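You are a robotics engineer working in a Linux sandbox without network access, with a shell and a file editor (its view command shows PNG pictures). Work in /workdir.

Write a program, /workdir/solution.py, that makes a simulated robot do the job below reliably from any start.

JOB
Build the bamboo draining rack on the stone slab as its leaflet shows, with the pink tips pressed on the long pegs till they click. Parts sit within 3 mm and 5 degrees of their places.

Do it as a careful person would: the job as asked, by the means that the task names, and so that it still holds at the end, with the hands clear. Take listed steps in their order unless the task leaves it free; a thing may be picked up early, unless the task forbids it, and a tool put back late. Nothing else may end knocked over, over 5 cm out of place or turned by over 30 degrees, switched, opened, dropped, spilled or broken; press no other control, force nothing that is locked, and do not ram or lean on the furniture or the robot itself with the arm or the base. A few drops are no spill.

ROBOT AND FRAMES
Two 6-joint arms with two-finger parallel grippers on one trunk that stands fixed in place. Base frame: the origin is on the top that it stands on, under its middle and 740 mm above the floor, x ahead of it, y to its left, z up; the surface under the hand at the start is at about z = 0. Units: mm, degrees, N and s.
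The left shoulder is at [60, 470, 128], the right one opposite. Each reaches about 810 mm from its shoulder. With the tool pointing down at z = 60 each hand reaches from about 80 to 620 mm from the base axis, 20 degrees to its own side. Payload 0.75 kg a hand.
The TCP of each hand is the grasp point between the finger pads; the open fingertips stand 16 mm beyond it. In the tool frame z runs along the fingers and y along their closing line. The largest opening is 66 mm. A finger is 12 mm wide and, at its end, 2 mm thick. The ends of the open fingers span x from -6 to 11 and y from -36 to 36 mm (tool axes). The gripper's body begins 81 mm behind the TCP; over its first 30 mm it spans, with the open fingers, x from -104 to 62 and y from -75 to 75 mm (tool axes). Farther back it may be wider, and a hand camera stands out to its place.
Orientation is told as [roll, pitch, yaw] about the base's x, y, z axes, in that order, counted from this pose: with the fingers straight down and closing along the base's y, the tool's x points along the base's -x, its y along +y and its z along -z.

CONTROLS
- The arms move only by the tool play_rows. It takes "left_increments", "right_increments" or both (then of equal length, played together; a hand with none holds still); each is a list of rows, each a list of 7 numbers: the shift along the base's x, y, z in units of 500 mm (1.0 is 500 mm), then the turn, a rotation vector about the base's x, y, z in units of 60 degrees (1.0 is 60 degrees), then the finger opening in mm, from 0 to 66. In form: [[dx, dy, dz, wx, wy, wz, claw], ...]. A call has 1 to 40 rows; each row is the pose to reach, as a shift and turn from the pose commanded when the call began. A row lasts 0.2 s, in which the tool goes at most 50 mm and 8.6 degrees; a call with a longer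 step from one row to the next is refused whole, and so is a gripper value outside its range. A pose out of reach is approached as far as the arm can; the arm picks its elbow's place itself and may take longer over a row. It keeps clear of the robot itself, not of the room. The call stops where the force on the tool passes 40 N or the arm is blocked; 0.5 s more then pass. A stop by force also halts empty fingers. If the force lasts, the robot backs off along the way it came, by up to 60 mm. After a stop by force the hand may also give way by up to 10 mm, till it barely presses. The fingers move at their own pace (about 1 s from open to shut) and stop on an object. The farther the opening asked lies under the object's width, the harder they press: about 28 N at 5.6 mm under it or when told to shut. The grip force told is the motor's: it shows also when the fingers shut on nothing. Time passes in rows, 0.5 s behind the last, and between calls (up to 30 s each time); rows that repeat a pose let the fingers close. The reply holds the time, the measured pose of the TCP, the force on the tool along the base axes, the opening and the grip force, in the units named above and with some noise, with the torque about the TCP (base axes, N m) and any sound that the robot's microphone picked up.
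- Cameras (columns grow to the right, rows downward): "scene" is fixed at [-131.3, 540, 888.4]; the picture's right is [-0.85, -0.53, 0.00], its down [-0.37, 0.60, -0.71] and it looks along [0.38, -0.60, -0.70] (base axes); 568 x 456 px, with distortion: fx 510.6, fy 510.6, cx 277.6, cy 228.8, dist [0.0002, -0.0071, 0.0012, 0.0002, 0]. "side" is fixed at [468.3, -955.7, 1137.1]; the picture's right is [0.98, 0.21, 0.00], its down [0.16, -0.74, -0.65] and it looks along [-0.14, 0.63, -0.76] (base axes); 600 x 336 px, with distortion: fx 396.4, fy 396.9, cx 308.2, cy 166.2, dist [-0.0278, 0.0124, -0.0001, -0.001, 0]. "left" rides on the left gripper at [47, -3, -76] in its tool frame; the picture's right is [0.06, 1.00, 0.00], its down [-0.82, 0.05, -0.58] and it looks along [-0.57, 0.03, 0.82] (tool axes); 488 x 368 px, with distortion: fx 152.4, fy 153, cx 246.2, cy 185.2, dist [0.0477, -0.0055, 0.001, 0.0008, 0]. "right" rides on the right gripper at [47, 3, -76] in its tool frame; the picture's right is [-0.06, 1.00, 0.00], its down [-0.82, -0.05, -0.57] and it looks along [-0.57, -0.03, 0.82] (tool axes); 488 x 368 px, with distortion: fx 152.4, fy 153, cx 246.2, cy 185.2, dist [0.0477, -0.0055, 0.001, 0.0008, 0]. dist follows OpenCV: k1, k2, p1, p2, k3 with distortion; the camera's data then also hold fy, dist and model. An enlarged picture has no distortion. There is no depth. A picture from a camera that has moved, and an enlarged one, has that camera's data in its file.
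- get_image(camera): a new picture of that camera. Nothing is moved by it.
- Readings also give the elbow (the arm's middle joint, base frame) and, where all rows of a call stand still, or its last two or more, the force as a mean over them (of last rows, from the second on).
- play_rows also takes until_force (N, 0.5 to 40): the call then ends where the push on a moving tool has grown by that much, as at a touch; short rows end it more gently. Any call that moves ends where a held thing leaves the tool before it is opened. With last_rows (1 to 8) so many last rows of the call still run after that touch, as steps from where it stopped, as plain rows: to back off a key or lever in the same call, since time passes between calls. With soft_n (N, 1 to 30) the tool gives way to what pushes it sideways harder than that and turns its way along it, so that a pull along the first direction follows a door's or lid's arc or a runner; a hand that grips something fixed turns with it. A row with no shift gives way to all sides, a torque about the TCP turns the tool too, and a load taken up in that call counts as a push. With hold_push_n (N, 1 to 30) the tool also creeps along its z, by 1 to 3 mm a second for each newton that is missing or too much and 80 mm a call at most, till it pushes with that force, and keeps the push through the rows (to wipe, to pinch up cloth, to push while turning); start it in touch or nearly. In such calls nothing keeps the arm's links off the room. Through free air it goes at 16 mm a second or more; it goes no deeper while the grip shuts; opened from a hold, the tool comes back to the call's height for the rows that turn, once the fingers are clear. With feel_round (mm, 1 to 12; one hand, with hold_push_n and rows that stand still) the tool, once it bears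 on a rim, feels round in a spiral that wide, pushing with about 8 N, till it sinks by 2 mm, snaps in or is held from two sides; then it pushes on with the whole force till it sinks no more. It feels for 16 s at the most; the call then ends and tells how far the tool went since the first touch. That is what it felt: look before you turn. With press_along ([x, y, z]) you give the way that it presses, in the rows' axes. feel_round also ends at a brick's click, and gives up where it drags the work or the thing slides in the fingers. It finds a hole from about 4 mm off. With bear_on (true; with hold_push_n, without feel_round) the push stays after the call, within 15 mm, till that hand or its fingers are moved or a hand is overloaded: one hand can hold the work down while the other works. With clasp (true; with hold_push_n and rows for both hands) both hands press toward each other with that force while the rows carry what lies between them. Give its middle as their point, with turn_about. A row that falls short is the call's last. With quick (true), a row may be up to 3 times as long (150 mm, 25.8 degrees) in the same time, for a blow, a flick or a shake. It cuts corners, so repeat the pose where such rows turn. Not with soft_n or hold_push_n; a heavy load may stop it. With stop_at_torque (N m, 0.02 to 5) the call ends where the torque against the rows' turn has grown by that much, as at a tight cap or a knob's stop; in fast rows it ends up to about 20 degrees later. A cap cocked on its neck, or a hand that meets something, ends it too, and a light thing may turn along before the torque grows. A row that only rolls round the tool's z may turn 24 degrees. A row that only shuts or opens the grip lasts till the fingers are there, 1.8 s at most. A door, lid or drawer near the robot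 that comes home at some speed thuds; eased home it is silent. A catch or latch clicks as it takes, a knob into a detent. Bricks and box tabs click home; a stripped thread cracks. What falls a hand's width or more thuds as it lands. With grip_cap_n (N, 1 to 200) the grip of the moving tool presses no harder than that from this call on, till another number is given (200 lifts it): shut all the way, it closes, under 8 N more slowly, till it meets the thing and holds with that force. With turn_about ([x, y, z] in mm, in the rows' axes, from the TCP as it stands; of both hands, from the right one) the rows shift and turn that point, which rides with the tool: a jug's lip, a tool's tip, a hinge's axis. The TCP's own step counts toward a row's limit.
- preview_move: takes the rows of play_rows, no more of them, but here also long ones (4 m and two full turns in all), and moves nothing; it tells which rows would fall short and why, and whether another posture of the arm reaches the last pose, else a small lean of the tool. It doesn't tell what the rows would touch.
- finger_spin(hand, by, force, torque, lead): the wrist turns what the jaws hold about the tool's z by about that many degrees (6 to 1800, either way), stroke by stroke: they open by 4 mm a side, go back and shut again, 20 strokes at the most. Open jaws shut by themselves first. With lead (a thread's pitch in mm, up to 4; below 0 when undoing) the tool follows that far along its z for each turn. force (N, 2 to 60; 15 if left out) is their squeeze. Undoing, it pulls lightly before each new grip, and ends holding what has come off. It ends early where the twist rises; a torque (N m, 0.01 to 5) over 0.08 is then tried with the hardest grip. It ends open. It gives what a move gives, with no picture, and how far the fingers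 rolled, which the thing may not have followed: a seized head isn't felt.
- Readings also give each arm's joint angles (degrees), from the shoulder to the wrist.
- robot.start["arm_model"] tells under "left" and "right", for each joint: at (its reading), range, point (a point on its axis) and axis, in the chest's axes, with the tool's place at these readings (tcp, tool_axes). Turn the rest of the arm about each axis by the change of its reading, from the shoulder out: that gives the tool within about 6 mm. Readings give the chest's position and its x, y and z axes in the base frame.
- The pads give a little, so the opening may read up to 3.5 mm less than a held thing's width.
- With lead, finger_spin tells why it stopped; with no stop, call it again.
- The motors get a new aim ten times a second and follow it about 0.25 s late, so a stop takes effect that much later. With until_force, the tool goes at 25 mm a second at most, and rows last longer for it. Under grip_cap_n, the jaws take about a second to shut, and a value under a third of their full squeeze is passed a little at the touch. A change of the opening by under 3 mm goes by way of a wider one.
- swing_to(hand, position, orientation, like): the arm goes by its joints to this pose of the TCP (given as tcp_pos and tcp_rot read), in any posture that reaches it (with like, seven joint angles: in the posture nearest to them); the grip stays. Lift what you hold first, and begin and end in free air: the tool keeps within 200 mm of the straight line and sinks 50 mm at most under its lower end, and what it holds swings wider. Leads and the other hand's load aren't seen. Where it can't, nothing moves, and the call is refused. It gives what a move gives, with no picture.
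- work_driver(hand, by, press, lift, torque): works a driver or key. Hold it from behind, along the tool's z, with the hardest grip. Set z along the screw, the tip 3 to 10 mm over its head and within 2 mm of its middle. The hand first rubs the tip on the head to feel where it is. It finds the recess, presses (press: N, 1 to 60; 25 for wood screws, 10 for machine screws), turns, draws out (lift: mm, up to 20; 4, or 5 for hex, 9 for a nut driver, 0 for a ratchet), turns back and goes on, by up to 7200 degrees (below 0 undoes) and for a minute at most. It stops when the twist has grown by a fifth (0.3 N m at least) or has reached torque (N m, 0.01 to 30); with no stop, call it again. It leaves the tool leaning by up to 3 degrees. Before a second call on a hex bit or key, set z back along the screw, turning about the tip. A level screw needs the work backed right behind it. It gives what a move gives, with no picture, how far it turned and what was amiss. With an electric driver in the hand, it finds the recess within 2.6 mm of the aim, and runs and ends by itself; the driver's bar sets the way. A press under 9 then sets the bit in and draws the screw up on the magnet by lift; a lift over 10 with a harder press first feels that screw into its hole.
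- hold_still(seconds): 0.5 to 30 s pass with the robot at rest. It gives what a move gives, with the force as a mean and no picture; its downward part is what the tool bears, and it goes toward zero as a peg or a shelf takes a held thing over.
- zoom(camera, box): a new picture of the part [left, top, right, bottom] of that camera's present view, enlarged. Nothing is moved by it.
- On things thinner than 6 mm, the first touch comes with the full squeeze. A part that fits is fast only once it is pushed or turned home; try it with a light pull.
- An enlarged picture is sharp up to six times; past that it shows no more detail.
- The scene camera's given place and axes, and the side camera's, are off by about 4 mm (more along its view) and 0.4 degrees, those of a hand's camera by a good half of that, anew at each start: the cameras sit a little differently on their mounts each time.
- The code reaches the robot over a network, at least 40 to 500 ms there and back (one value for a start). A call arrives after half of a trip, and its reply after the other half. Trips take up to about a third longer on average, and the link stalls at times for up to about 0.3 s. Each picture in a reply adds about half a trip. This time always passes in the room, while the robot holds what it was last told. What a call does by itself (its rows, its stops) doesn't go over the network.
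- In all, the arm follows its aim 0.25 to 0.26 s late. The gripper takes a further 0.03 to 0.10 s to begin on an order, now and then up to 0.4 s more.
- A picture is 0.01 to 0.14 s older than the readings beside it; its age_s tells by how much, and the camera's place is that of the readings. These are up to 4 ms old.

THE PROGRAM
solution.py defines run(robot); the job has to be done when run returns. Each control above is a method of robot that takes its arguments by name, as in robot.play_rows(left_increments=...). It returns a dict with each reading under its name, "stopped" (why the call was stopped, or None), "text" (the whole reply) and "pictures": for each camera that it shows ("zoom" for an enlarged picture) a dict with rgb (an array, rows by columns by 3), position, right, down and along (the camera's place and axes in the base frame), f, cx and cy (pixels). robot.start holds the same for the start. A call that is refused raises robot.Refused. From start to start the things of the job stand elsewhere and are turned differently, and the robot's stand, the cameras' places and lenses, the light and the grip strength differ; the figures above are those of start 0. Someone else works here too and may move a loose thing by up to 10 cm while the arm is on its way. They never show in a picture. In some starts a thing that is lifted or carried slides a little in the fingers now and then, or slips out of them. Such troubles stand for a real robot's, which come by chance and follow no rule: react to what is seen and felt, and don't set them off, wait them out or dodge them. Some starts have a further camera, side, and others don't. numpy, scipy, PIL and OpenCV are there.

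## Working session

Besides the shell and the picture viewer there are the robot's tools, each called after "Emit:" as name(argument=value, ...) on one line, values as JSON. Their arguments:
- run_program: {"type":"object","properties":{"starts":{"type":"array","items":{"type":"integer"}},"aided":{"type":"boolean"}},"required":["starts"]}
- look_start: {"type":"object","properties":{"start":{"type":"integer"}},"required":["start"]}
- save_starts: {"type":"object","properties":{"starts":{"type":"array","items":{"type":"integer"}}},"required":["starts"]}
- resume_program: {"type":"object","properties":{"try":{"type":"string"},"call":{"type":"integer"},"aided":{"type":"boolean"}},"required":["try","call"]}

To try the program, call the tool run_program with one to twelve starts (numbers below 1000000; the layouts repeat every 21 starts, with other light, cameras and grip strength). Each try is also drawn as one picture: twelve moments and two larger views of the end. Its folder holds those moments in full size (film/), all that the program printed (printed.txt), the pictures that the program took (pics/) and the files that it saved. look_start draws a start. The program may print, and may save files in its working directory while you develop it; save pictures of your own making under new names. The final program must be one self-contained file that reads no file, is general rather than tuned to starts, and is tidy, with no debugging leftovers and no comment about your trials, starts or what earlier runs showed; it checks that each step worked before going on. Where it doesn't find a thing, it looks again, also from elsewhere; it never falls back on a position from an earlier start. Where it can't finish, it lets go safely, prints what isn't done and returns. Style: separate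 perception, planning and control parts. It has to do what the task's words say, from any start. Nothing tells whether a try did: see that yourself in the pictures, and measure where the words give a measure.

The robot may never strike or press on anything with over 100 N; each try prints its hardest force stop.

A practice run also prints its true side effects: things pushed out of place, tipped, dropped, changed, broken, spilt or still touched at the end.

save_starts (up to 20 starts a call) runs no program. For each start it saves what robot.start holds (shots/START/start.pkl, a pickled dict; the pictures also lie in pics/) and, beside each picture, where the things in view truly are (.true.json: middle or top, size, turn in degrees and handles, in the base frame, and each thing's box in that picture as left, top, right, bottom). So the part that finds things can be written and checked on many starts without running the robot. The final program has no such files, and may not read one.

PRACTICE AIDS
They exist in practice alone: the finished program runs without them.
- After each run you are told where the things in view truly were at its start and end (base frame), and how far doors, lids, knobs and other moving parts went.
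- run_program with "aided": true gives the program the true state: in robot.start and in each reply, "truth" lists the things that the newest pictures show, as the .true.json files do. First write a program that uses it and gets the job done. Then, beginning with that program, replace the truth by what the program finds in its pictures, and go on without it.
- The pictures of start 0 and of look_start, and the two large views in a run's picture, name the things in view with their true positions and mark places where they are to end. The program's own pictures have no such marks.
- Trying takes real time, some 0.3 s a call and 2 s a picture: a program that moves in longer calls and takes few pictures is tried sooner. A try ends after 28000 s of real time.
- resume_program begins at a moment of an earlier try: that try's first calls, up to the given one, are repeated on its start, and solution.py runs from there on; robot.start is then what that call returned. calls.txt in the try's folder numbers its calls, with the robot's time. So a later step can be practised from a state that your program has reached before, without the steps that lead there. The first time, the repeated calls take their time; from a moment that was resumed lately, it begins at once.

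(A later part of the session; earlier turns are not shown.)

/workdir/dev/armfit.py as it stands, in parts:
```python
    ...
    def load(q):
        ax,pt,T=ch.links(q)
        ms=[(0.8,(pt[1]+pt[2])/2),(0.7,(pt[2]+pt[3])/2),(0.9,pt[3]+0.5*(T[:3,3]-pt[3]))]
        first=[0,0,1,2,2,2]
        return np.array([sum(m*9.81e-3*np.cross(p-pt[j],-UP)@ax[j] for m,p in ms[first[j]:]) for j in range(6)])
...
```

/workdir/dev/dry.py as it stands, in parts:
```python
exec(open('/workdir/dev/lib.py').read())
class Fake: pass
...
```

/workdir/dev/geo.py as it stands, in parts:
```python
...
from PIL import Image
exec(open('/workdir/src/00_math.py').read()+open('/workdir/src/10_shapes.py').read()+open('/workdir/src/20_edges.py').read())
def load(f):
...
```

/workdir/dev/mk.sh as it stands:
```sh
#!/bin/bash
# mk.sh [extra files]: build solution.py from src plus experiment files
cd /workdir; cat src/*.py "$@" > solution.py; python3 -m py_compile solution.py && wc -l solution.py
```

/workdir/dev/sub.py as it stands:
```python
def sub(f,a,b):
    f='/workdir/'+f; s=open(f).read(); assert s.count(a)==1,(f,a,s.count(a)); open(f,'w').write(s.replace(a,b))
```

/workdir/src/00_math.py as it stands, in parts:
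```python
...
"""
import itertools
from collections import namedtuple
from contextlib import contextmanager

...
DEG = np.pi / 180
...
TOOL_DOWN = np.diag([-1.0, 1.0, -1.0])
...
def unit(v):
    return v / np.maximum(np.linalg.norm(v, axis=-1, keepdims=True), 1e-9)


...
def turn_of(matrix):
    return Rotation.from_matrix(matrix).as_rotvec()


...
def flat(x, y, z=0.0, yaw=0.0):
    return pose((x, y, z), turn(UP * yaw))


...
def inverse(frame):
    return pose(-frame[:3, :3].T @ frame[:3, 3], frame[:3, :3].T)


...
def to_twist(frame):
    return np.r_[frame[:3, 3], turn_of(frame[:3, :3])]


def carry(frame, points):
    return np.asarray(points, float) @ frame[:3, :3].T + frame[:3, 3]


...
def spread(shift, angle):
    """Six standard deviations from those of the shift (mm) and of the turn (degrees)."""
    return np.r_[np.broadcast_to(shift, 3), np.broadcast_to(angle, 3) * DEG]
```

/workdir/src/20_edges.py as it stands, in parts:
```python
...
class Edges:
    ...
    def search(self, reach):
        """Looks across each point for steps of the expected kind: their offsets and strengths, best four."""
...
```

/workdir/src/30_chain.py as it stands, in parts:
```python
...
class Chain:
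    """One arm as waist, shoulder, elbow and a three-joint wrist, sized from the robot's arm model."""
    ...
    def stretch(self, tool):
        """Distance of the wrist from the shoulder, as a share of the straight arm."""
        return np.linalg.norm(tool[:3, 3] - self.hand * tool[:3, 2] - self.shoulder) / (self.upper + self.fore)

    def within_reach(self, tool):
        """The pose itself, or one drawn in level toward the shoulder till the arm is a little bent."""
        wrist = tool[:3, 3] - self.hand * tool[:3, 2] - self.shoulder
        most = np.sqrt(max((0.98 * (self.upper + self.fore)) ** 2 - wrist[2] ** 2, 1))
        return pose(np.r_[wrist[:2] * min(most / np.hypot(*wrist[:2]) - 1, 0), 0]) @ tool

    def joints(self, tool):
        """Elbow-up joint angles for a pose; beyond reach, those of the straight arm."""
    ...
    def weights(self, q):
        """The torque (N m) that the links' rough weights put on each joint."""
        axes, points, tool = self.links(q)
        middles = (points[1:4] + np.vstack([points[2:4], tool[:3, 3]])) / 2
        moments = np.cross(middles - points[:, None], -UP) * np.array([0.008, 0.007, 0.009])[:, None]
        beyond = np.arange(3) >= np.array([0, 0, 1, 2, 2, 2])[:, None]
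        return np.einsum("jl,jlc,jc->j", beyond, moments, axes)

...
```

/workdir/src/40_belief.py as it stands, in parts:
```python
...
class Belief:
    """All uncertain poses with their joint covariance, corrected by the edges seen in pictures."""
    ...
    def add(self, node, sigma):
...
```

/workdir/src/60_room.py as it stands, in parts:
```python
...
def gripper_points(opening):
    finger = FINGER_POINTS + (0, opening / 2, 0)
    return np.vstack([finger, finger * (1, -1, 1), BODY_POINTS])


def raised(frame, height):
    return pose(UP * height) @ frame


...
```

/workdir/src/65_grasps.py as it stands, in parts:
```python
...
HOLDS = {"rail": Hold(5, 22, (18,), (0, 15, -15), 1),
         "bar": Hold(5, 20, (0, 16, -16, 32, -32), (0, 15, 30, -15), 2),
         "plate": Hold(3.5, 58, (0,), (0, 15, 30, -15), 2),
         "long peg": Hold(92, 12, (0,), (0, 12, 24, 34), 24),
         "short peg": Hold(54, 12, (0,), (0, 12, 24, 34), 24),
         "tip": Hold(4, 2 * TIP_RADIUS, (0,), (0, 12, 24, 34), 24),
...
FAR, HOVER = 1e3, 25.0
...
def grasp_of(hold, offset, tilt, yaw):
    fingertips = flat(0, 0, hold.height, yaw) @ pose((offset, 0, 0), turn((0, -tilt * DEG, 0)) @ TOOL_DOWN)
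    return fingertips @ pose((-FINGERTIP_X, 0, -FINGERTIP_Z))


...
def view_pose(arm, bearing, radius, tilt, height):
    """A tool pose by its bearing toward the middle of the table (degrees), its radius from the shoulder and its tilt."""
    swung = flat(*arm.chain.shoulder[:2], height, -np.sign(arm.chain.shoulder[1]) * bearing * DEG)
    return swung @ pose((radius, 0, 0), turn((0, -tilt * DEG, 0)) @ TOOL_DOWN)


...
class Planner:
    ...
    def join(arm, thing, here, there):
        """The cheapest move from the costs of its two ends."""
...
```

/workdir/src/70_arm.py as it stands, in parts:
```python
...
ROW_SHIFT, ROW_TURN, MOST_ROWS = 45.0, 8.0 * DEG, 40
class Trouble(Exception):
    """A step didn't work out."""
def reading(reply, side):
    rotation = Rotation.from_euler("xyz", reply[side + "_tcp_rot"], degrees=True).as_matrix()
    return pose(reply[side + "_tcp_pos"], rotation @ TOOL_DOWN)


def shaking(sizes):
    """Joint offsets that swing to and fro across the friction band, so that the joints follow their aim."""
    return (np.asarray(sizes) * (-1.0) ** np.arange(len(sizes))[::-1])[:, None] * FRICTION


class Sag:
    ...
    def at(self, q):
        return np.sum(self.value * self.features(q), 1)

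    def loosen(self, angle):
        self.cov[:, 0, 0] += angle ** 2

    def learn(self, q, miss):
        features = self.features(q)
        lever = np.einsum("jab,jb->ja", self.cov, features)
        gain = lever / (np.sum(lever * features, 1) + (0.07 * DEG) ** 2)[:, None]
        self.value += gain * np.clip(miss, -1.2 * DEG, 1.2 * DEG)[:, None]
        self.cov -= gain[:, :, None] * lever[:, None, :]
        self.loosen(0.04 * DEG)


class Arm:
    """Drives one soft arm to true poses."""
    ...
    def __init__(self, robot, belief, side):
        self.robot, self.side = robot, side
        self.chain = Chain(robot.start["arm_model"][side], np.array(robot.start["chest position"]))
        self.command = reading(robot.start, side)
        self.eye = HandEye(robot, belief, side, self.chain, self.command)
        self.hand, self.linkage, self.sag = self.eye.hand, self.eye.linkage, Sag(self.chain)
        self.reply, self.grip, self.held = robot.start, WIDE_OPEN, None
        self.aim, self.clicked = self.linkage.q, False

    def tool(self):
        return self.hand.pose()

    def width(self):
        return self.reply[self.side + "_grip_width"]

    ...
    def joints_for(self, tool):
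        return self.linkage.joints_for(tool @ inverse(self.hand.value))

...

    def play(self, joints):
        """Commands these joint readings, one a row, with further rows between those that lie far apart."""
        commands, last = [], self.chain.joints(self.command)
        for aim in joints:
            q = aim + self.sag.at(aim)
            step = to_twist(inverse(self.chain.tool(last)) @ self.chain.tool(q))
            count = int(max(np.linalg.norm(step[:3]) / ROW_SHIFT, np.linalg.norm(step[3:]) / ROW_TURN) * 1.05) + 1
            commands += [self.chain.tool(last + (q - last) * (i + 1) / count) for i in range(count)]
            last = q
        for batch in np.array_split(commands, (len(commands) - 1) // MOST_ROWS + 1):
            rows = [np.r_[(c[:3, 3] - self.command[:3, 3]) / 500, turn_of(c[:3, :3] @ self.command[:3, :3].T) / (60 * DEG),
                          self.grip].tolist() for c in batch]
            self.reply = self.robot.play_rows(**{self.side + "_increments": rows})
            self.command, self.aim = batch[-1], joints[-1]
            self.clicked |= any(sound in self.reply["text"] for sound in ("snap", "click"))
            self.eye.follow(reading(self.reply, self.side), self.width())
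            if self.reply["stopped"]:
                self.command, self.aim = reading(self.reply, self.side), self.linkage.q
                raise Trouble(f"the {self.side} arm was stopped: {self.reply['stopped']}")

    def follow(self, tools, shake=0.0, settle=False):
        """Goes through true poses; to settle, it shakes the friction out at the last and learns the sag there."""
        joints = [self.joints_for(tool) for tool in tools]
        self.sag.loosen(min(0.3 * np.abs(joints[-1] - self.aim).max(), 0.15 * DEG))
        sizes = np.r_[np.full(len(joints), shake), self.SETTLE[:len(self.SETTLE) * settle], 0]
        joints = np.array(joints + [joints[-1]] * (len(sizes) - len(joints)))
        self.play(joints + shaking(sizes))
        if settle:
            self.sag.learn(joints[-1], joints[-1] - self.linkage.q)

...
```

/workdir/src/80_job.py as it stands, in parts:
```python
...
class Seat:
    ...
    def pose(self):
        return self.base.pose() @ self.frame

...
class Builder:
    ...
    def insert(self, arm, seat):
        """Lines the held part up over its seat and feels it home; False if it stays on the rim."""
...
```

```bash
cd /workdir; python3 - <<'E'
import pickle,glob
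L=pickle.load(open(sorted(glob.glob('runs/*/log.pkl'))[-1],'rb'))
print(len(L), L[0][-1].keys())
seen=set()
for l in L:
    t=l[-1]['text']; import re
    k=re.sub(r'[-0-9.]+','#',t)[:120]
    if k not in seen: seen.add(k); print(l[:4],t[:500]); print()
E
```

```text
176 dict_keys(['stopped', 'text', 'right hand would fall short', 'truth'])
(5, 115, 0, 0) right hand would fall short: row 10, 11, 12 (row 10: the arm would meet the robot's body; short by 27.0 mm and 0.0 degrees; no clear posture reaches the last pose from here; it does with the tool turned by [-23.0, 19.0, 0.0] degrees about the base axes)

(5, 115, 34, 0) right hand would fall short: row 6, 7, 8, 9, 10, 11, 12 (row 6: joint 5 at its end (1 is at the shoulder); short by 26.0 mm and 6.0 degrees; no clear posture reaches the last pose from here)

(5, 130, 0, 0) right hand would fall short: row 12 (row 12: the arm would meet the robot's body; short by 17.0 mm and 0.0 degrees; no clear posture reaches the last pose from here; it does with the tool turned by [-11.0, 10.0, 0.0] degrees about the base axes)

(5, 130, 0, 170) right hand would fall short: row 11, 12 (row 11: the arm would meet the robot's body; short by 23.0 mm and 0.0 degrees; no clear posture reaches the last pose from here; it does with the tool turned by [1.0, 15.0, 0.0] degrees about the base axes)

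(5, 130, 34, 0) right hand would fall short: row 9, 10, 11, 12 (row 9: the arm would meet the robot's body; short by 5.0 mm and 0.0 degrees; no clear posture reaches the last pose from here)

(5, 145, 0, 0) every row is in reach

(70, 115, 12, 135) right hand would fall short: row 8, 9, 10, 11, 12 (row 8: joint 6 at its end (1 is at the shoulder); short by 6.0 mm and 40.0 degrees; no clear posture reaches the last pose from here)

(70, 115, 34, 0) right hand would fall short: row 6, 7, 8, 9, 10, 11, 12 (row 6: the arm would meet the robot's body; short by 27.0 mm and 7.0 degrees; no clear posture reaches the last pose from here)

(70, 130, 0, 170) right hand would fall short: row 7, 8, 9, 10, 11, 12 (row 7: joint 6 at its end (1 is at the shoulder); short by 4.0 mm and 34.0 degrees; no clear posture reaches the last pose from here; it does with the tool turned by [-29.0, -8.0, 0.0] degrees about the base axes)
```

```bash
cd /workdir; cat > /tmp/s.py <<'E'
exec(open('/workdir/dev/lib.py').read())
import re
L=pickle.load(open('runs/017_start5/log.pkl','rb'))
S=pickle.load(open('/workdir/shots/5/start.pkl','rb')); ch=Chain(S['arm_model']['right'],np.array(S['chest position']))
print(repr(L[5][-1]['right hand would fall short']),repr(L[0][-1]['right hand would fall short'])[:100]); print(ch.limits/DEG)
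rows={}
for b,rad,tilt,yaw,T,aw,r in L:
    t=r['text']; m=re.search(r'short by ([0-9.]+)',t)
    P=carry(T,gripper_points(37)); d=np.linalg.norm(P[:,:2]-ch.shoulder[:2],axis=1)
    s='ok' if 'every row' in t else ('B' if 'body' in t else 'J')+m.group(1)[:-2]
    rows.setdefault((b,rad),[]).append(f'{tilt}/{yaw}:{s}({d.min():.0f}{"F" if aw>=FAR else ""})')
for k,v in rows.items(): print(k,' '.join(x for x in v if ':ok' not in x or int(re.search(r'\((\d+)',x).group(1))<100))
E
python3 /tmp/s.py
```

```text
"row 10, 11, 12 (row 10: the arm would meet the robot's body; short by 32.0 mm and 0.0 degrees; no clear posture reaches the last pose from here)" "row 10, 11, 12 (row 10: the arm would meet the robot's body; short by 27.0 mm and 0.0 degrees; no c
[[-174.99  175.01]
 [-182.8    -8.8 ]
 [  -9.23  166.77]
 [-175.    175.  ]
 [-105.03  125.97]
 [-174.94  175.06]]
(5, 115) 0/0:B27(55F) 12/0:B27(32F) 12/90:B31(37) 12/135:B30(56) 24/0:B27(14F) 24/90:B32(37) 24/135:B31(60) 34/0:J26(5F) 34/90:B32(42) 34/135:B32(71)
(5, 130) 0/0:B17(70) 0/45:B30(62) 0/90:B30(52) 0/135:B29(57) 0/170:B23(18) 12/0:B14(46F) 12/90:B31(52) 12/135:B29(67) 24/0:B5(14F) 24/90:B32(52) 24/135:B30(74) 34/0:B5(16F) 34/90:B32(56) 34/135:B30(86)
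(5, 145) 0/0:ok(85) 0/45:B12(76) 0/90:B26(67) 0/135:B11(70) 0/170:B10(33) 12/0:B19(60F) 12/90:B25(67) 12/135:B28(79) 24/0:B20(19F) 24/90:B24(67) 24/135:B16(88) 34/0:B17(14F) 34/90:B24(70)
(5, 165) 0/45:B21(94) 0/90:B7(87) 0/135:B3(89) 0/170:ok(53) 12/0:B6(80) 12/45:B11(73) 12/90:B9(87) 12/135:ok(96) 24/0:B22(35F) 24/45:B23(56) 24/90:B16(87) 34/0:B26(14F) 34/90:B20(89)
(5, 190) 0/170:ok(78) 12/45:ok(98) 24/0:B18(59F) 24/45:ok(81) 34/0:B13(27F) 34/45:B7(71)
(5, 220) 24/0:ok(88F) 34/0:ok(55F)
(70, 115) 0/0:B15(55F) 12/0:B19(32F) 12/90:B4(37) 12/135:J6(56) 24/0:B21(14F) 24/90:B4(37) 24/135:J5(60) 34/0:B27(5F) 34/90:B5(42) 34/135:J4(71)
(70, 130) 0/0:B15(70) 0/45:B26(62) 0/90:B31(52) 0/135:J5(57) 0/170:J4(18) 12/0:B11(46F) 12/90:B30(52) 12/135:J5(67) 24/0:B28(14F) 24/90:B30(52) 24/135:J5(74) 34/0:B32(16F) 34/90:B30(56) 34/135:J4(86)
(70, 145) 0/0:ok(85) 0/45:B22(76) 0/90:B15(67) 0/135:J5(70) 0/170:J5(33) 12/0:B16(60F) 12/90:B17(67) 12/135:J5(79) 24/0:B19(19F) 24/90:B19(67) 24/135:J5(88) 34/0:B16(14F) 34/90:B21(70) 34/135:J4(101)
(70, 165) 0/45:ok(94) 0/90:B27(87) 0/135:J5(89) 0/170:J5(53) 12/0:B6(80) 12/45:B4(73) 12/90:B6(87) 12/135:J5(96) 24/0:B25(35F) 24/45:B16(56) 24/90:B13(87) 24/135:J6(107) 34/0:B25(14F) 34/90:B15(89) 34/135:J5(121)
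(70, 190) 0/135:J6(112) 0/170:J5(78) 12/45:ok(98) 12/135:J6(119) 24/0:B16(59F) 24/45:ok(81) 24/135:J5(131) 34/0:B11(27F) 34/45:B16(71) 34/135:J5(146)
(70, 220) 0/135:J6(138) 0/170:J6(107) 12/135:J7(147) 24/0:ok(88F) 24/135:J6(161) 34/0:ok(55F) 34/135:J5(176)
```

```bash
cd /workdir
python3 - <<'E'
import sys; sys.path.insert(0,'/workdir/dev')
from sub import sub
# ---- arm
s=open('/workdir/src/70_arm.py').read()
a=s.index('    def play(self, joints):'); b=s.index('    def follow(self, tools')
s=s[:a]+'''    def rows_to(self, commands):
        """Rows for the given poses, with the turn counted on past half a round."""
        rows, turned = [], np.zeros(3)
        for command in commands:
            short = turn_of(command[:3, :3] @ self.command[:3, :3].T)
            turned = min(short, short - 2 * np.pi * unit(short), key=lambda way: np.linalg.norm(way - turned))
            rows.append(np.r_[(command[:3, 3] - self.command[:3, 3]) / 500, turned / (60 * DEG), self.grip].tolist())
        return rows

    def commands_for(self, joints):
        """The poses to command for these joint readings, with further ones between those that lie far apart."""
        commands, last = [], self.chain.joints(self.command)
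        for aim in joints:
            q = aim + self.sag.at(aim)
            step = to_twist(inverse(self.chain.tool(last)) @ self.chain.tool(q))
            count = int(max(np.linalg.norm(step[:3]) / ROW_SHIFT, np.linalg.norm(step[3:]) / ROW_TURN) * 1.1) + 1
            commands += [self.chain.tool(last + (q - last) * (i + 1) / count) for i in range(count)]
            last = q
        return commands

    def reaches(self, tool):
        """Asks the robot whether it would go all the way down to a true pose, with a little to spare."""
        over = self.chain.within_reach(raised(tool, 100))
        commands = self.commands_for([self.joints_for(over), self.joints_for(raised(tool, -3))])
        rows = self.rows_to(commands[::-(len(commands) // 20 + 1)][::-1])
        short = self.robot.preview_move(**{self.side + "_increments": rows}).get(self.side + " hand would fall short")
        return str(len(rows)) not in re.findall(r"\\d+", str(short).split("(")[0])

    def play(self, joints):
        """Commands these joint readings, one a row."""
        commands = self.commands_for(joints)
        while commands:
            rows = self.rows_to(commands[:MOST_ROWS])
            rows = list(itertools.takewhile(lambda row: np.linalg.norm(row[3:6]) * 60 < 160, rows))
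            try:
                self.reply = self.robot.play_rows(**{self.side + "_increments": rows})
            except self.robot.Refused as refusal:
                raise Trouble(f"a move of the {self.side} arm was refused: {refusal}") from refusal
            self.command, self.aim, commands = commands[len(rows) - 1], joints[-1], commands[len(rows):]
            self.clicked |= any(sound in self.reply["text"] for sound in ("snap", "click"))
            self.eye.follow(reading(self.reply, self.side), self.width())
            if self.reply["stopped"]:
                self.command, self.aim = reading(self.reply, self.side), self.linkage.q
                raise Trouble(f"the {self.side} arm was stopped: {self.reply['stopped']}")

'''+s[b:]
open('/workdir/src/70_arm.py','w').write(s)
sub('src/00_math.py','import itertools\n','import itertools\nimport re\n')
sub('src/70_arm.py','(0.07 * DEG) ** 2','(0.09 * DEG) ** 2')
sub('src/70_arm.py','self.loosen(0.04 * DEG)','self.loosen(0.035 * DEG)')
E
grep -n "stopped" runs/*/printed.txt | head; grep -rn "commanded" start0/*.txt 2>/dev/null | head -3
```

```text
runs/002_start0/printed.txt:1:{'stopped': None, 'text': 'clock: 0.0\nleft_tcp_pos: [395.9, 470.4, 269.0]\nleft_tcp_rot: [0.1, 1.1, -0.2]\nleft_wrist_force: [-0.3, -1.0, -0.1]\nleft_torque: [0.0, -0.01, 0.01]\nleft_grip_width: 65.9\nleft_grasp_force: 0.1\nleft_joint angles: [0.0, -3.3, 0.0, 86.0, -0.1, 98.4, -0.2]\nleft_elbow: [99.6, 470.1, 430.0]\nright_tcp_pos: [305.8, -411.3, 277.1]\nright_tcp_rot: [-0.3, 1.0, 0.0]\nright_wrist_force: [0.6, -0.2, -0.8]\nright_torque: [0.02, 0.04, -0.01]\nright_grip_width: 66.3\nright_grasp_force: 0.0\nright_joint angles: [13.5, -18.8, 0.0, 100.1, -0.1, 99.8, 13.4]\nright_elbow: [20.0, -480.6, 429.4]\nchest position: [0.1, -0.0, 128.0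]\nchest axes: [[1.0, 0.0, 0.0], [0.0, 1.0, 0.0], [0.0, 0.0, 1.0]]', 'clock': 0.0, 'left_tcp_pos': [395.9, 470.4, 269.0], 'left_tcp_rot': [0.1, 1.1, -0.2], 'left_wrist_force': [-0.3, -1.0, -0.1], 'left_torque': [0.0, -0.01, 0.01], 'left_grip_width': 65.9, 'left_grasp_force': 0.1, 'left_joint angles': [0.0, -3.3, 0.0, 86.0, -0.1, 98.4, -0.2], 'left_elbow': [99.6, 470.1, 430.0], 'right_tcp_pos': [305.8, -411.3, 277.1], 'right_tcp_rot': [-0.3, 1.0, 0.0], 'right_wrist_force': [0.6, -0.2, -0.8], 'right_torque': [0.02, 0.04, -0.01], 'right_grip_width': 66.3, 'right_grasp_force': 0.0, 'right_joint angles': [13.5, -18.8, 0.0, 100.1, -0.1, 99.8, 13.4], 'right_elbow': [20.0, -480.6, 429.4], 'chest position': [0.1, -0.0, 128.0], 'chest axes': [[1.0, 0.0, 0.0], [0.0, 1.0, 0.0], [0.0, 0.0, 1.0]], 'truth': [{'name': 'drip slab', 'centre': [293.0, -137.0, 11.0], 'size': [320.0, 160.0, 22.0], 'yaw': -90.0, 'tilt': 0, 'foot_top_z': [0.0, 22.0]}, {'name': 'notched rail', 'centre': [417.0, -115.0, 19.0], 'size': [310.0, 22.0, 37.0], 'yaw': -86.0, 'tilt': 0, 'foot_top_z': [0.0, 37.0]}, {'name': 'notched rail', 'centre': [472.0, -82.0, 19.0], 'size': [310.0, 22.0, 37.0], 'yaw': -91.0, 'tilt': 0, 'foot_top_z': [0.0, 37.0]}, {'name': 'cross bar', 'centre': [191.0, 161.0, 10.0], 'size': [20.0, 144.0, 20.0], 'yaw': -7.0, 'tilt': 0, 'foot_top_z': [0.0, 20.0]}, {'name': 'cross bar', 'centre': [286.0, 211.0, 10.0], 'size': [20.0, 144.0, 20.0], 'yaw': -172.0, 'tilt': 0, 'foot_top_z': [0.0, 20.0]}, {'name': 'cross bar', 'centre': [148.0, -175.0, 10.0], 'size': [20.0, 144.0, 20.0], 'yaw': 165.0, 'tilt': 0, 'foot_top_z': [0.0, 20.0]}, {'name': 'cross bar', 'centre': [346.0, 143.0, 10.0], 'size': [20.0, 144.0, 20.0], 'yaw': 8.0, 'tilt': 0, 'foot_top_z': [0.0, 20.0]}, {'name': 'long peg', 'centre': [208.0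, -347.0, 69.0], 'size': [12.0, 12.0, 125.0], 'yaw': -108.0, 'tilt': 0, 'foot_top_z': [6.0, 131.0]}, {'name': 'long peg', 'centre': [248.0, -359.0, 69.0], 'size': [12.0, 12.0, 125.0], 'yaw': -108.0, 'tilt': 0, 'foot_top_z': [6.0, 131.0]}, {'name': 'long peg', 'centre': [287.0, -372.0, 69.0], 'size': [12.0, 12.0, 125.0], 'yaw': -108.0, 'tilt': 0, 'foot_top_z': [6.0, 131.0]}, {'name': 'long peg', 'centre': [326.0, -384.0, 69.0], 'size': [12.0, 12.0, 125.0], 'yaw': -108.0, 'tilt': 0, 'foot_top_z': [6.0, 131.0]}, {'name': 'short peg', 'centre': [195.0, -389.0, 46.0], 'size': [12.0, 12.0, 80.0], 'yaw': -108.0, 'tilt': 0, 'foot_top_z': [6.0, 86.0]}, {'name': 'short peg', 'centre': [234.0, -401.0, 46.0], 'size': [12.0, 12.0, 80.0], 'yaw': -108.0, 'tilt': 0, 'foot_top_z': [6.0, 86.0]}, {'name': 'short peg', 'centre': [273.0, -414.0, 46.0], 'size': [12.0, 12.0, 80.0], 'yaw': -108.0, 'tilt': 0, 'foot_top_z': [6.0, 86.0]}, {'name': 'short peg', 'centre': [312.0, -426.0, 46.0], 'size': [12.0, 12.0, 80.0], 'yaw': -108.0, 'tilt': 0, 'foot_top_z': [6.0, 86.0]}, {'name': 'cup plate', 'centre': [517.0, 214.0, 7.0], 'size': [58.0, 144.0, 14.0], 'yaw': 177.0, 'tilt': 0, 'foot_top_z': [0.0, 14.0]}], 'pictures': ['scene', 'right', 'left', 'side'], 'arm_model': {'left': {'at': [0.0, -3.29, 0.0, 86.02, -0.12, 98.41, -0.24], 'range': [[-175.0, 175.0], [-104.0, 70.0], [0.0, 0.0], [2.0, 178.0], [-175.0, 175.0], [-105.0, 126.0], [-175.0, 175.0]], 'point': [[60.0, 470.0, -48.0], [60.0, 470.0, 0.0], [60.0, 470.0, 0.0], [102.2, 470.0, 303.0], [300.6, 470.0, 328.3], [399.8, 470.0, 340.9], [397.8, 470.2, 236.2]], 'axis': [[0.0, 0.0, -1.0], [-0.0001, 1.0, 0.0], [0.0, 0.0, 0.0], [-0.0001, 1.0, 0.0], [-0.992, -0.0001, -0.1265], [-0.0003, 1.0, 0.0021], [0.0198, -0.0021, 0.9998]], 'slides': [False, False, False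, False, False, False, False], 'tcp': [395.9, 470.4, 141.2], 'tool_axes': [[-0.9998, 0.003, 0.019], [0.003, 1.0, 0.0021], [-0.019, 0.0021, -0.9998]]}, 'right': {'at': [13.48, -18.75, 0.0, 100.06, -0.06, 99.78, 13.43], 'range': [[-175.0, 175.0], [-104.0, 70.0], [0.0, 0.0], [2.0, 178.0], [-175.0, 175.0], [-105.0, 126.0], [-175.0, 175.0]], 'point': [[60.0, -470.0, -48.0], [60.0, -470.0, 0.0], [60.0, -470.0, 0.0], [21.0, -479.3, 303.3], [213.3, -433.2, 333.5], [309.4, -410.2, 348.6], [307.5, -410.8, 243.9]], 'axis': [[0.0, 0.0, 1.0], [-0.2331, 0.9724, 0.0], [0.0, 0.0, 0.0], [-0.2331, 0.9724, 0.0], [0.9613, 0.2305, 0.1511], [-0.233, 0.9725, -0.0011], [-0.0183, -0.0055, -0.9998]], 'slides': [False, False, False, False, False, False, False], 'tcp': [305.8, -411.3, 148.9], 'tool_axes': [[-0.9998, 0.0002, 0.0175], [0.0001, 1.0, -0.0055], [-0.0175, -0.0055, -0.9998]]}}}
runs/003_start0/printed.txt:26:1.1607983112335205 dict_keys(['stopped', 'text', 'taken', 'truth', 'pictures']) taken
runs/003_start0/printed.txt:28:0.840125560760498 dict_keys(['stopped', 'text', '6.09 times; it has an f, cx and cy of its own', 'truth', 'pictures']) 6.09 times; it has an f, cx and cy of its own {'position': array([ 234.1, -235.7,  220.7]), 'right': array([0.0635, 0.998 , 0.01  ]), 'down': array([ 0.8075, -0.0572,  0.5872]), 'along': array([ 0.5865, -0.0292, -0.8093]), 'f': 928.6, 'cx': 332.4, 'cy': 749.1, 'age_s': 0.024}
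runs/003_start0/printed.txt:31:dict_keys(['stopped', 'text', 'clock', 'left_tcp_pos', 'left_tcp_rot', 'left_wrist_force', 'left_mean force', 'left_torque', 'left_grip_width', 'left_grasp_force', 'left_joint angles', 'left_elbow', 'right_tcp_pos', 'right_tcp_rot', 'right_wrist_force', 'right_mean force', 'right_torque', 'right_grip_width', 'right_grasp_force', 'right_joint angles', 'right_elbow', 'chest position', 'chest axes', 'truth', 'pictures'])
runs/003_start0/printed.txt:32:{'stopped': None, 'text': 'right hand would fall short: row 1 (row 1: the arm is stretched; short by 174.0 mm and 0.0 degrees; no clear posture reaches the last pose from here)', 'right hand would fall short': 'row 1 (row 1: the arm is stretched; short by 174.0 mm and 0.0 degrees; no clear posture reaches the last pose from here)', 'truth': [{'name': 'drip slab', 'centre': [293.0, -137.0, 11.0], 'size': [320.0, 160.0, 22.0], 'yaw': -90.0, 'tilt': 0, 'foot_top_z': [0.0, 22.0]}, {'name': 'notched rail', 'centre': [417.0, -115.0, 19.0], 'size': [310.0, 22.0, 37.0], 'yaw': -86.0, 'tilt': 0, 'foot_top_z': [0.0, 37.0]}, {'name': 'notched rail', 'centre': [472.0, -82.0, 19.0], 'size': [310.0, 22.0, 37.0], 'yaw': -91.0, 'tilt': 0, 'foot_top_z': [0.0, 37.0]}, {'name': 'cross bar', 'centre': [191.0, 161.0, 10.0], 'size': [20.0, 144.0, 20.0], 'yaw': -7.0, 'tilt': 0, 'foot_top_z': [0.0, 20.0]}, {'name': 'cross bar', 'centre': [286.0, 211.0, 10.0], 'size': [20.0, 144.0, 20.0], 'yaw': -172.0, 'tilt': 0, 'foot_top_z': [0.0, 20.0]}, {'name': 'cross bar', 'centre': [148.0, -175.0, 10.0], 'size': [20.0, 144.0, 20.0], 'yaw': 165.0, 'tilt': 0, 'foot_top_z': [0.0, 20.0]}, {'name': 'cross bar', 'centre': [346.0, 143.0, 10.0], 'size': [20.0, 144.0, 20.0], 'yaw': 8.0, 'tilt': 0, 'foot_top_z': [0.0, 20.0]}, {'name': 'long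 peg', 'centre': [208.0, -347.0, 69.0], 'size': [12.0, 12.0, 125.0], 'yaw': -108.0, 'tilt': 0, 'foot_top_z': [6.0, 131.0]}, {'name': 'long peg', 'centre': [248.0, -359.0, 69.0], 'size': [12.0, 12.0, 125.0], 'yaw': -108.0, 'tilt': 0, 'foot_top_z': [6.0, 131.0]}, {'name': 'long peg', 'centre': [287.0, -372.0, 69.0], 'size': [12.0, 12.0, 125.0], 'yaw': -108.0, 'tilt': 0, 'foot_top_z': [6.0, 131.0]}, {'name': 'long peg', 'centre': [326.0, -384.0, 69.0], 'size': [12.0, 12.0, 125.0], 'yaw': -108.0, 'tilt': 0, 'foot_top_z': [6.0, 131.0]}, {'name': 'short peg', 'centre': [195.0, -389.0, 46.0], 'size': [12.0, 12.0, 80.0], 'yaw': -108.0, 'tilt': 0, 'foot_top_z': [6.0, 86.0]}, {'name': 'short peg', 'centre': [234.0, -401.0, 46.0], 'size': [12.0, 12.0, 80.0], 'yaw': -108.0, 'tilt': 0, 'foot_top_z': [6.0, 86.0]}, {'name': 'short peg', 'centre': [273.0, -414.0, 46.0], 'size': [12.0, 12.0, 80.0], 'yaw': -108.0, 'tilt': 0, 'foot_top_z': [6.0, 86.0]}, {'name': 'short peg', 'centre': [312.0, -426.0, 46.0], 'size': [12.0, 12.0, 80.0], 'yaw': -108.0, 'tilt': 0, 'foot_top_z': [6.0, 86.0]}, {'name': 'cup plate', 'centre': [517.0, 214.0, 7.0], 'size': [58.0, 144.0, 14.0], 'yaw': 177.0, 'tilt': 0, 'foot_top_z': [0.0, 14.0]}], 'pictures': {}}
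```

```bash
cd /workdir; cat > dev/x8.py <<'E'

import pickle
def run(robot):
    B=Belief(); out=[]; rng=np.random.default_rng(0)
    def swing(R,T):
        e=Rotation.from_matrix(T[:3,:3]@TOOL_DOWN).as_euler('xyz',degrees=True)
        r=robot.swing_to(hand=R.side,position=T[:3,3].tolist(),orientation=e.tolist()); R.command=T
        print('swing',to_twist(inverse(T)@reading(r,R.side))/spread(1,1),r['clock'],[l for l in r['text'].split('\n') if not l.startswith(('clock','left','right_','chest'))])
    def go(R,T,tag):
        q=R.chain.joints(T); R.play([q]*2); R.play(np.array([q]*11)+shaking(np.r_[R.SETTLE,0]))
        out.append((tag,R.side,T,reading(R.reply,R.side))); return (reading(R.reply,R.side)[:3,3]-T[:3,3]).round(1)
    np.set_printoptions(precision=1,suppress=True)
    for side in ('right','left'):
        R=Arm(robot,B,side); P=[]
        for i in range(12):
            T=view_pose(R,rng.uniform(15,55),rng.uniform(230,470),rng.uniform(-5,20),rng.uniform(200,280))@flat(0,0,0,rng.uniform(-2,2)); P.append(T)
        H=view_pose(R,30,330,0,260)
        if side=='right':
            for T in P: go(R,T,'raw')
        go(R,H,'x'); swing(R,H)
        for T in P: go(R,T,'swung')
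        print('home',go(R,H,'x'),go(R,H,'x'))
        if side=='right':
            far=view_pose(R,30,700,0,260); R.play([R.chain.joints(view_pose(R,30,480,0,260))])
            cs=[pose(np.r_[(far[:2,3]-R.command[:2,3])*(i+1)/6,0])@R.command for i in range(6)]
            robot.play_rows(right_increments=R.rows_to(cs)); R.command=cs[-1]
            cs=[pose(np.r_[(H[:2,3]-R.command[:2,3])*(i+1)/20,0])@R.command for i in range(10)]
            r=robot.play_rows(right_increments=R.rows_to(cs)+R.rows_to(cs[-1:])*2); R.command=cs[-1]
            print('after far',(reading(r,side)[:3,3]-R.command[:3,3]).round(1))
            R.command=reading(r,side); go(R,H,'x'); swing(R,H); print('home',go(R,H,'x'))
        else:
            cs=[pose((i*10.,0,0))@R.command for i in range(1,15)]
            r=robot.play_rows(left_increments=R.rows_to(cs),until_force=0.5); print(r['stopped'],(reading(r,side)[:3,3]-H[:3,3]).round(1))
            R.command=reading(r,side); print('home',go(R,H,'x'),go(R,H,'x'))
    pickle.dump((out,robot.start['arm_model'],robot.start['chest position']),open('log.pkl','wb'))
E
dev/mk.sh dev/x8.py
```

```text
2074 solution.py
```

Emit:
run_program(starts=[5], aided=true)

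```text
start 5: the program ran to its end; ended at 256 s after 100 calls; force stops 0; side effects: none; picture: runs/018_start5/film.png
truly, at the start (base frame, mm): drip slab middle [300.0, -135.0, 11.0], turned -90.0 degrees; notched rail middle [418.0, -200.0, 19.0], turned -89.0 degrees; notched rail middle [484.0, -171.0, 19.0], turned -86.0 degrees; cross bar middle [216.0, 148.0, 10.0], turned -18.0 degrees; cross bar middle [282.0, 131.0, 10.0], turned -176.0 degrees; cross bar middle [52.0, 158.0, 10.0], turned 18.0 degrees; cross bar middle [358.0, 114.0, 10.0], turned 2.0 degrees; long peg middle [248.0, -361.0, 69.0], turned -91.0 degrees; long peg middle [289.0, -361.0, 69.0], turned -91.0 degrees; long peg middle [330.0, -362.0, 69.0], turned -91.0 degrees; long peg middle [371.0, -363.0, 69.0], turned -91.0 degrees; short peg middle [247.0, -405.0, 46.0], turned -91.0 degrees; short peg middle [288.0, -405.0, 46.0], turned -91.0 degrees; short peg middle [329.0, -406.0, 46.0], turned -91.0 degrees; short peg middle [370.0, -407.0, 46.0], turned -91.0 degrees; cup plate middle [457.0, 86.0, 7.0], turned -13.0 degrees
truly, at the end (base frame, mm): drip slab middle [300.0, -135.0, 11.0], turned -90.0 degrees; notched rail middle [418.0, -200.0, 19.0], turned -89.0 degrees; notched rail middle [484.0, -171.0, 19.0], turned -86.0 degrees; cross bar middle [216.0, 148.0, 10.0], turned -18.0 degrees; cross bar middle [282.0, 131.0, 10.0], turned -176.0 degrees; cross bar middle [52.0, 158.0, 10.0], turned 18.0 degrees; cross bar middle [358.0, 114.0, 10.0], turned 2.0 degrees; long peg middle [248.0, -361.0, 69.0], turned -91.0 degrees; long peg middle [289.0, -361.0, 69.0], turned -91.0 degrees; long peg middle [330.0, -362.0, 69.0], turned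 -91.0 degrees; long peg middle [371.0, -363.0, 69.0], turned -91.0 degrees; short peg middle [247.0, -405.0, 46.0], turned -91.0 degrees; short peg middle [288.0, -405.0, 46.0], turned -91.0 degrees; short peg middle [329.0, -406.0, 46.0], turned -91.0 degrees; short peg middle [370.0, -407.0, 46.0], turned -91.0 degrees; cup plate middle [457.0, 86.0, 7.0], turned -13.0 degrees
swing [-1.2 -1.1  3.2  0.   0.4 -0. ] 70.6 []
home [-0.3 -1.5 -6.6] [-0.5 -1.2 -6.7]
after far [-164.9  -96.7   -6.9]
swing [ 1.5  0.8  4.9 -0.1  0.8 -0.1] 155.8 []
home [ 0.2  0.6 -7.1]
swing [-0.4  0.2  2.2  0.1  0.3 -0.2] 165.6 []
home [ 0.4 -0.3 -7.5] [ 0.5  0.3 -7.3]
stopped in row 1 (left hand): the force on the tool changed by as much as was asked; the commanded pose now lies on the row's line, as far along as the tool got [ 0.9 -0.  -7.1]
home [-1.1 -0.3 -0.1] [-0.3 -0.7  0.8]
```

```bash
cd /workdir; cat > /tmp/s.py <<'E'
exec(open('/workdir/dev/lib.py').read())
out,am,chest=pickle.load(open('runs/018_start5/log.pkl','rb'))
for tag,side in (('raw','right'),('swung','right'),('swung','left')):
    ch=Chain(am[side],np.array(chest)); L=[o for o in out if o[0]==tag and o[1]==side]
    D=np.array([(ch.joints(o[2])-ch.joints(o[3]))/DEG for o in L]); W=np.array([ch.weights(ch.joints(o[2])) for o in L])
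    print(tag,side,'mean',D.mean(0),'sd',D.std(0))
    for j in range(6):
        A=np.c_[np.ones(len(D)),W[:,j]]; c=np.linalg.lstsq(A,D[:,j],rcond=None)[0]; print('  ',j,c,'res',(D[:,j]-A@c).std().round(3),'range',W[:,j].min().round(2),W[:,j].max().round(2))
E
python3 /tmp/s.py
```

```text
raw right mean [-0.06 -0.39 -0.06  0.24 -0.25 -0.07] sd [0.5  0.33 0.34 0.72 0.49 0.7 ]
   0 [-0.06  0.  ] res 0.503 range 0.0 0.0
   1 [ 0.08 -0.12] res 0.28 range 1.49 6.11
   2 [ 1.24 -0.33] res 0.334 range 3.66 4.03
   3 [0.24 0.  ] res 0.716 range -0.0 0.0
   4 [-0.3  0.3] res 0.484 range -0.06 0.3
   5 [-0.07 -0.  ] res 0.695 range -0.0 0.0
swung right mean [ 0.03 -0.6  -0.51  0.01 -0.02  0.  ] sd [0.1  0.22 0.14 0.09 0.11 0.13]
   0 [0.03 0.  ] res 0.104 range 0.0 0.0
   1 [-0.07 -0.14] res 0.115 range 1.49 6.11
   2 [ 0.02 -0.14] res 0.14 range 3.66 4.03
   3 [0.01 0.  ] res 0.093 range -0.0 0.0
   4 [ 0.02 -0.2 ] res 0.109 range -0.06 0.3
   5 [0. 0.] res 0.131 range -0.0 0.0
swung left mean [-0.06 -0.77 -0.48  0.02  0.06 -0.05] sd [0.1  0.28 0.12 0.11 0.17 0.14]
   0 [-0.06  0.  ] res 0.097 range 0.0 0.0
   1 [-0.17 -0.14] res 0.088 range 1.8 7.39
   2 [-1.2   0.18] res 0.115 range 3.43 4.04
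   3 [0.02 0.  ] res 0.114 range -0.0 0.0
   4 [ 0.12 -0.4 ] res 0.158 range -0.07 0.31
   5 [-0.05  0.  ] res 0.139 range -0.0 0.0
```

```bash
cd /workdir; grep -B1 swing runs/018_start5/calls.txt; cat > dev/x8.py <<'E'

def run(robot):
    B=Belief(); R=Arm(robot,B,'right'); ch=R.chain
    np.set_printoptions(precision=1,suppress=True)
    def swing(T):
        e=Rotation.from_matrix(T[:3,:3]@TOOL_DOWN).as_euler('xyz',degrees=True)
        like=R.reply['right_joint angles']
        try: r=robot.swing_to(hand=R.side,position=T[:3,3].tolist(),orientation=e.tolist(),like=like); R.command=T; R.reply=r; return (reading(r,'right')[:3,3]-T[:3,3]),r['clock']
        except robot.Refused as x: return str(x)[:150]
    print(swing(R.command)); R.play([ch.joints(view_pose(R,30,400,0,260))]); print(swing(R.command))
    for h,tilt in ((60,0),(200,0),(200,30),(280,15)):
        out=[]
        for s in (.94,.95,.96,.97,.98,.99):
            rad=min(np.arange(300,800,1.),key=lambda r:abs(ch.stretch(view_pose(R,30,r,tilt,h))-s))
            t=robot.preview_move(right_increments=R.rows_to([view_pose(R,30,rad,tilt,h)]))['text']; m=re.search(r'short by ([0-9.]+)',t)
            out.append(m.group(1) if m else 'ok')
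        print(h,tilt,out)
    for s in (.95,.965,.975):
        rad=min(np.arange(300,800,1.),key=lambda r:abs(ch.stretch(view_pose(R,30,r,20,260))-s)); T=view_pose(R,30,rad,20,260); q=ch.joints(T)
        R.play([q]*2); a=swing(T); R.play(np.array([q]*11)+shaking(np.r_[R.SETTLE,0])); R.play([q]*2); print(s,a,reading(R.reply,'right')[:3,3]-T[:3,3],(q-R.linkage.q)/DEG)
    print(R.reaches(flat(204,-450)@grasp_of(HOLDS['tip'],0,0,45*DEG)),R.reaches(flat(304,-450)@grasp_of(HOLDS['tip'],0,0,45*DEG)),R.reaches(flat(250,-200)@grasp_of(HOLDS['tip'],0,0,215*DEG)))
E
dev/mk.sh dev/x8.py
```

```text
26 69.7 s play_rows
27 70.6 s swing_to
--
60 154.9 s play_rows
61 155.8 s swing_to
--
65 164.7 s play_rows
66 165.6 s swing_to
2060 solution.py
```

Emit:
run_program(starts=[13], aided=true)

```text
start 13: the program ran to its end; ended at 32 s after 42 calls; force stops 0; side effects: none; picture: runs/019_start13/film.png
truly, at the start (base frame, mm): drip slab middle [310.0, -129.0, 11.0], turned -90.0 degrees; notched rail middle [430.0, -143.0, 19.0], turned -92.0 degrees; notched rail middle [494.0, -153.0, 19.0], turned -89.0 degrees; cross bar middle [137.0, 213.0, 10.0], turned -155.0 degrees; cross bar middle [259.0, 164.0, 10.0], turned 22.0 degrees; cross bar middle [104.0, 12.0, 10.0], turned -163.0 degrees; cross bar middle [401.0, 140.0, 10.0], turned 13.0 degrees; long peg middle [185.0, -324.0, 69.0], turned -104.0 degrees; long peg middle [224.0, -333.0, 69.0], turned -104.0 degrees; long peg middle [264.0, -343.0, 69.0], turned -104.0 degrees; long peg middle [304.0, -353.0, 69.0], turned -104.0 degrees; short peg middle [174.0, -367.0, 46.0], turned -104.0 degrees; short peg middle [214.0, -376.0, 46.0], turned -104.0 degrees; short peg middle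 [254.0, -386.0, 46.0], turned -104.0 degrees; short peg middle [294.0, -395.0, 46.0], turned -104.0 degrees; cup plate middle [522.0, 166.0, 7.0], turned -82.0 degrees
truly, at the end (base frame, mm): drip slab middle [310.0, -129.0, 11.0], turned -90.0 degrees; notched rail middle [430.0, -143.0, 19.0], turned -92.0 degrees; notched rail middle [494.0, -153.0, 19.0], turned -89.0 degrees; cross bar middle [137.0, 213.0, 10.0], turned -155.0 degrees; cross bar middle [259.0, 164.0, 10.0], turned 22.0 degrees; cross bar middle [104.0, 12.0, 10.0], turned -163.0 degrees; cross bar middle [401.0, 140.0, 10.0], turned 13.0 degrees; long peg middle [185.0, -324.0, 69.0], turned -104.0 degrees; long peg middle [224.0, -333.0, 69.0], turned -104.0 degrees; long peg middle [264.0, -343.0, 69.0], turned -104.0 degrees; long peg middle [304.0, -353.0, 69.0], turned -104.0 degrees; short peg middle [174.0, -367.0, 46.0], turned -104.0 degrees; short peg middle [214.0, -376.0, 46.0], turned -104.0 degrees; short peg middle [254.0, -386.0, 46.0], turned -104.0 degrees; short peg middle [294.0, -395.0, 46.0], turned -104.0 degrees; cup plate middle [522.0, 166.0, 7.0], turned -82.0 degrees
(array([ 0. ,  0. , -1.2]), 1.0)
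(array([ 0.9, -2. , -7.3]), 3.6)
60 0 ['ok', 'ok', 'ok', 'ok', 'ok', 'ok']
200 0 ['ok', 'ok', 'ok', 'ok', 'ok', 'ok']
200 30 ['ok', 'ok', 'ok', 'ok', 'ok', 'ok']
280 15 ['ok', 'ok', 'ok', 'ok', 'ok', 'ok']
0.95 (array([  0.2,  -2.2, -10.6]), 14.3) [  1.3  -0.8 -14. ] [ 0.1 -1.1 -0.6  0.  -0.2 -0.1]
0.965 (array([ -0.2,  -1.5, -11.1]), 20.6) [  1.8   0.1 -15.3] [ 0.1 -1.2 -0.5  0.  -0.  -0.1]
0.975 (array([ -0.1,  -1.2, -11.9]), 26.9) [  2.1   0.9 -15.6] [ 0.  -1.1 -0.8  0.1  0.3 -0.2]
False True True
```

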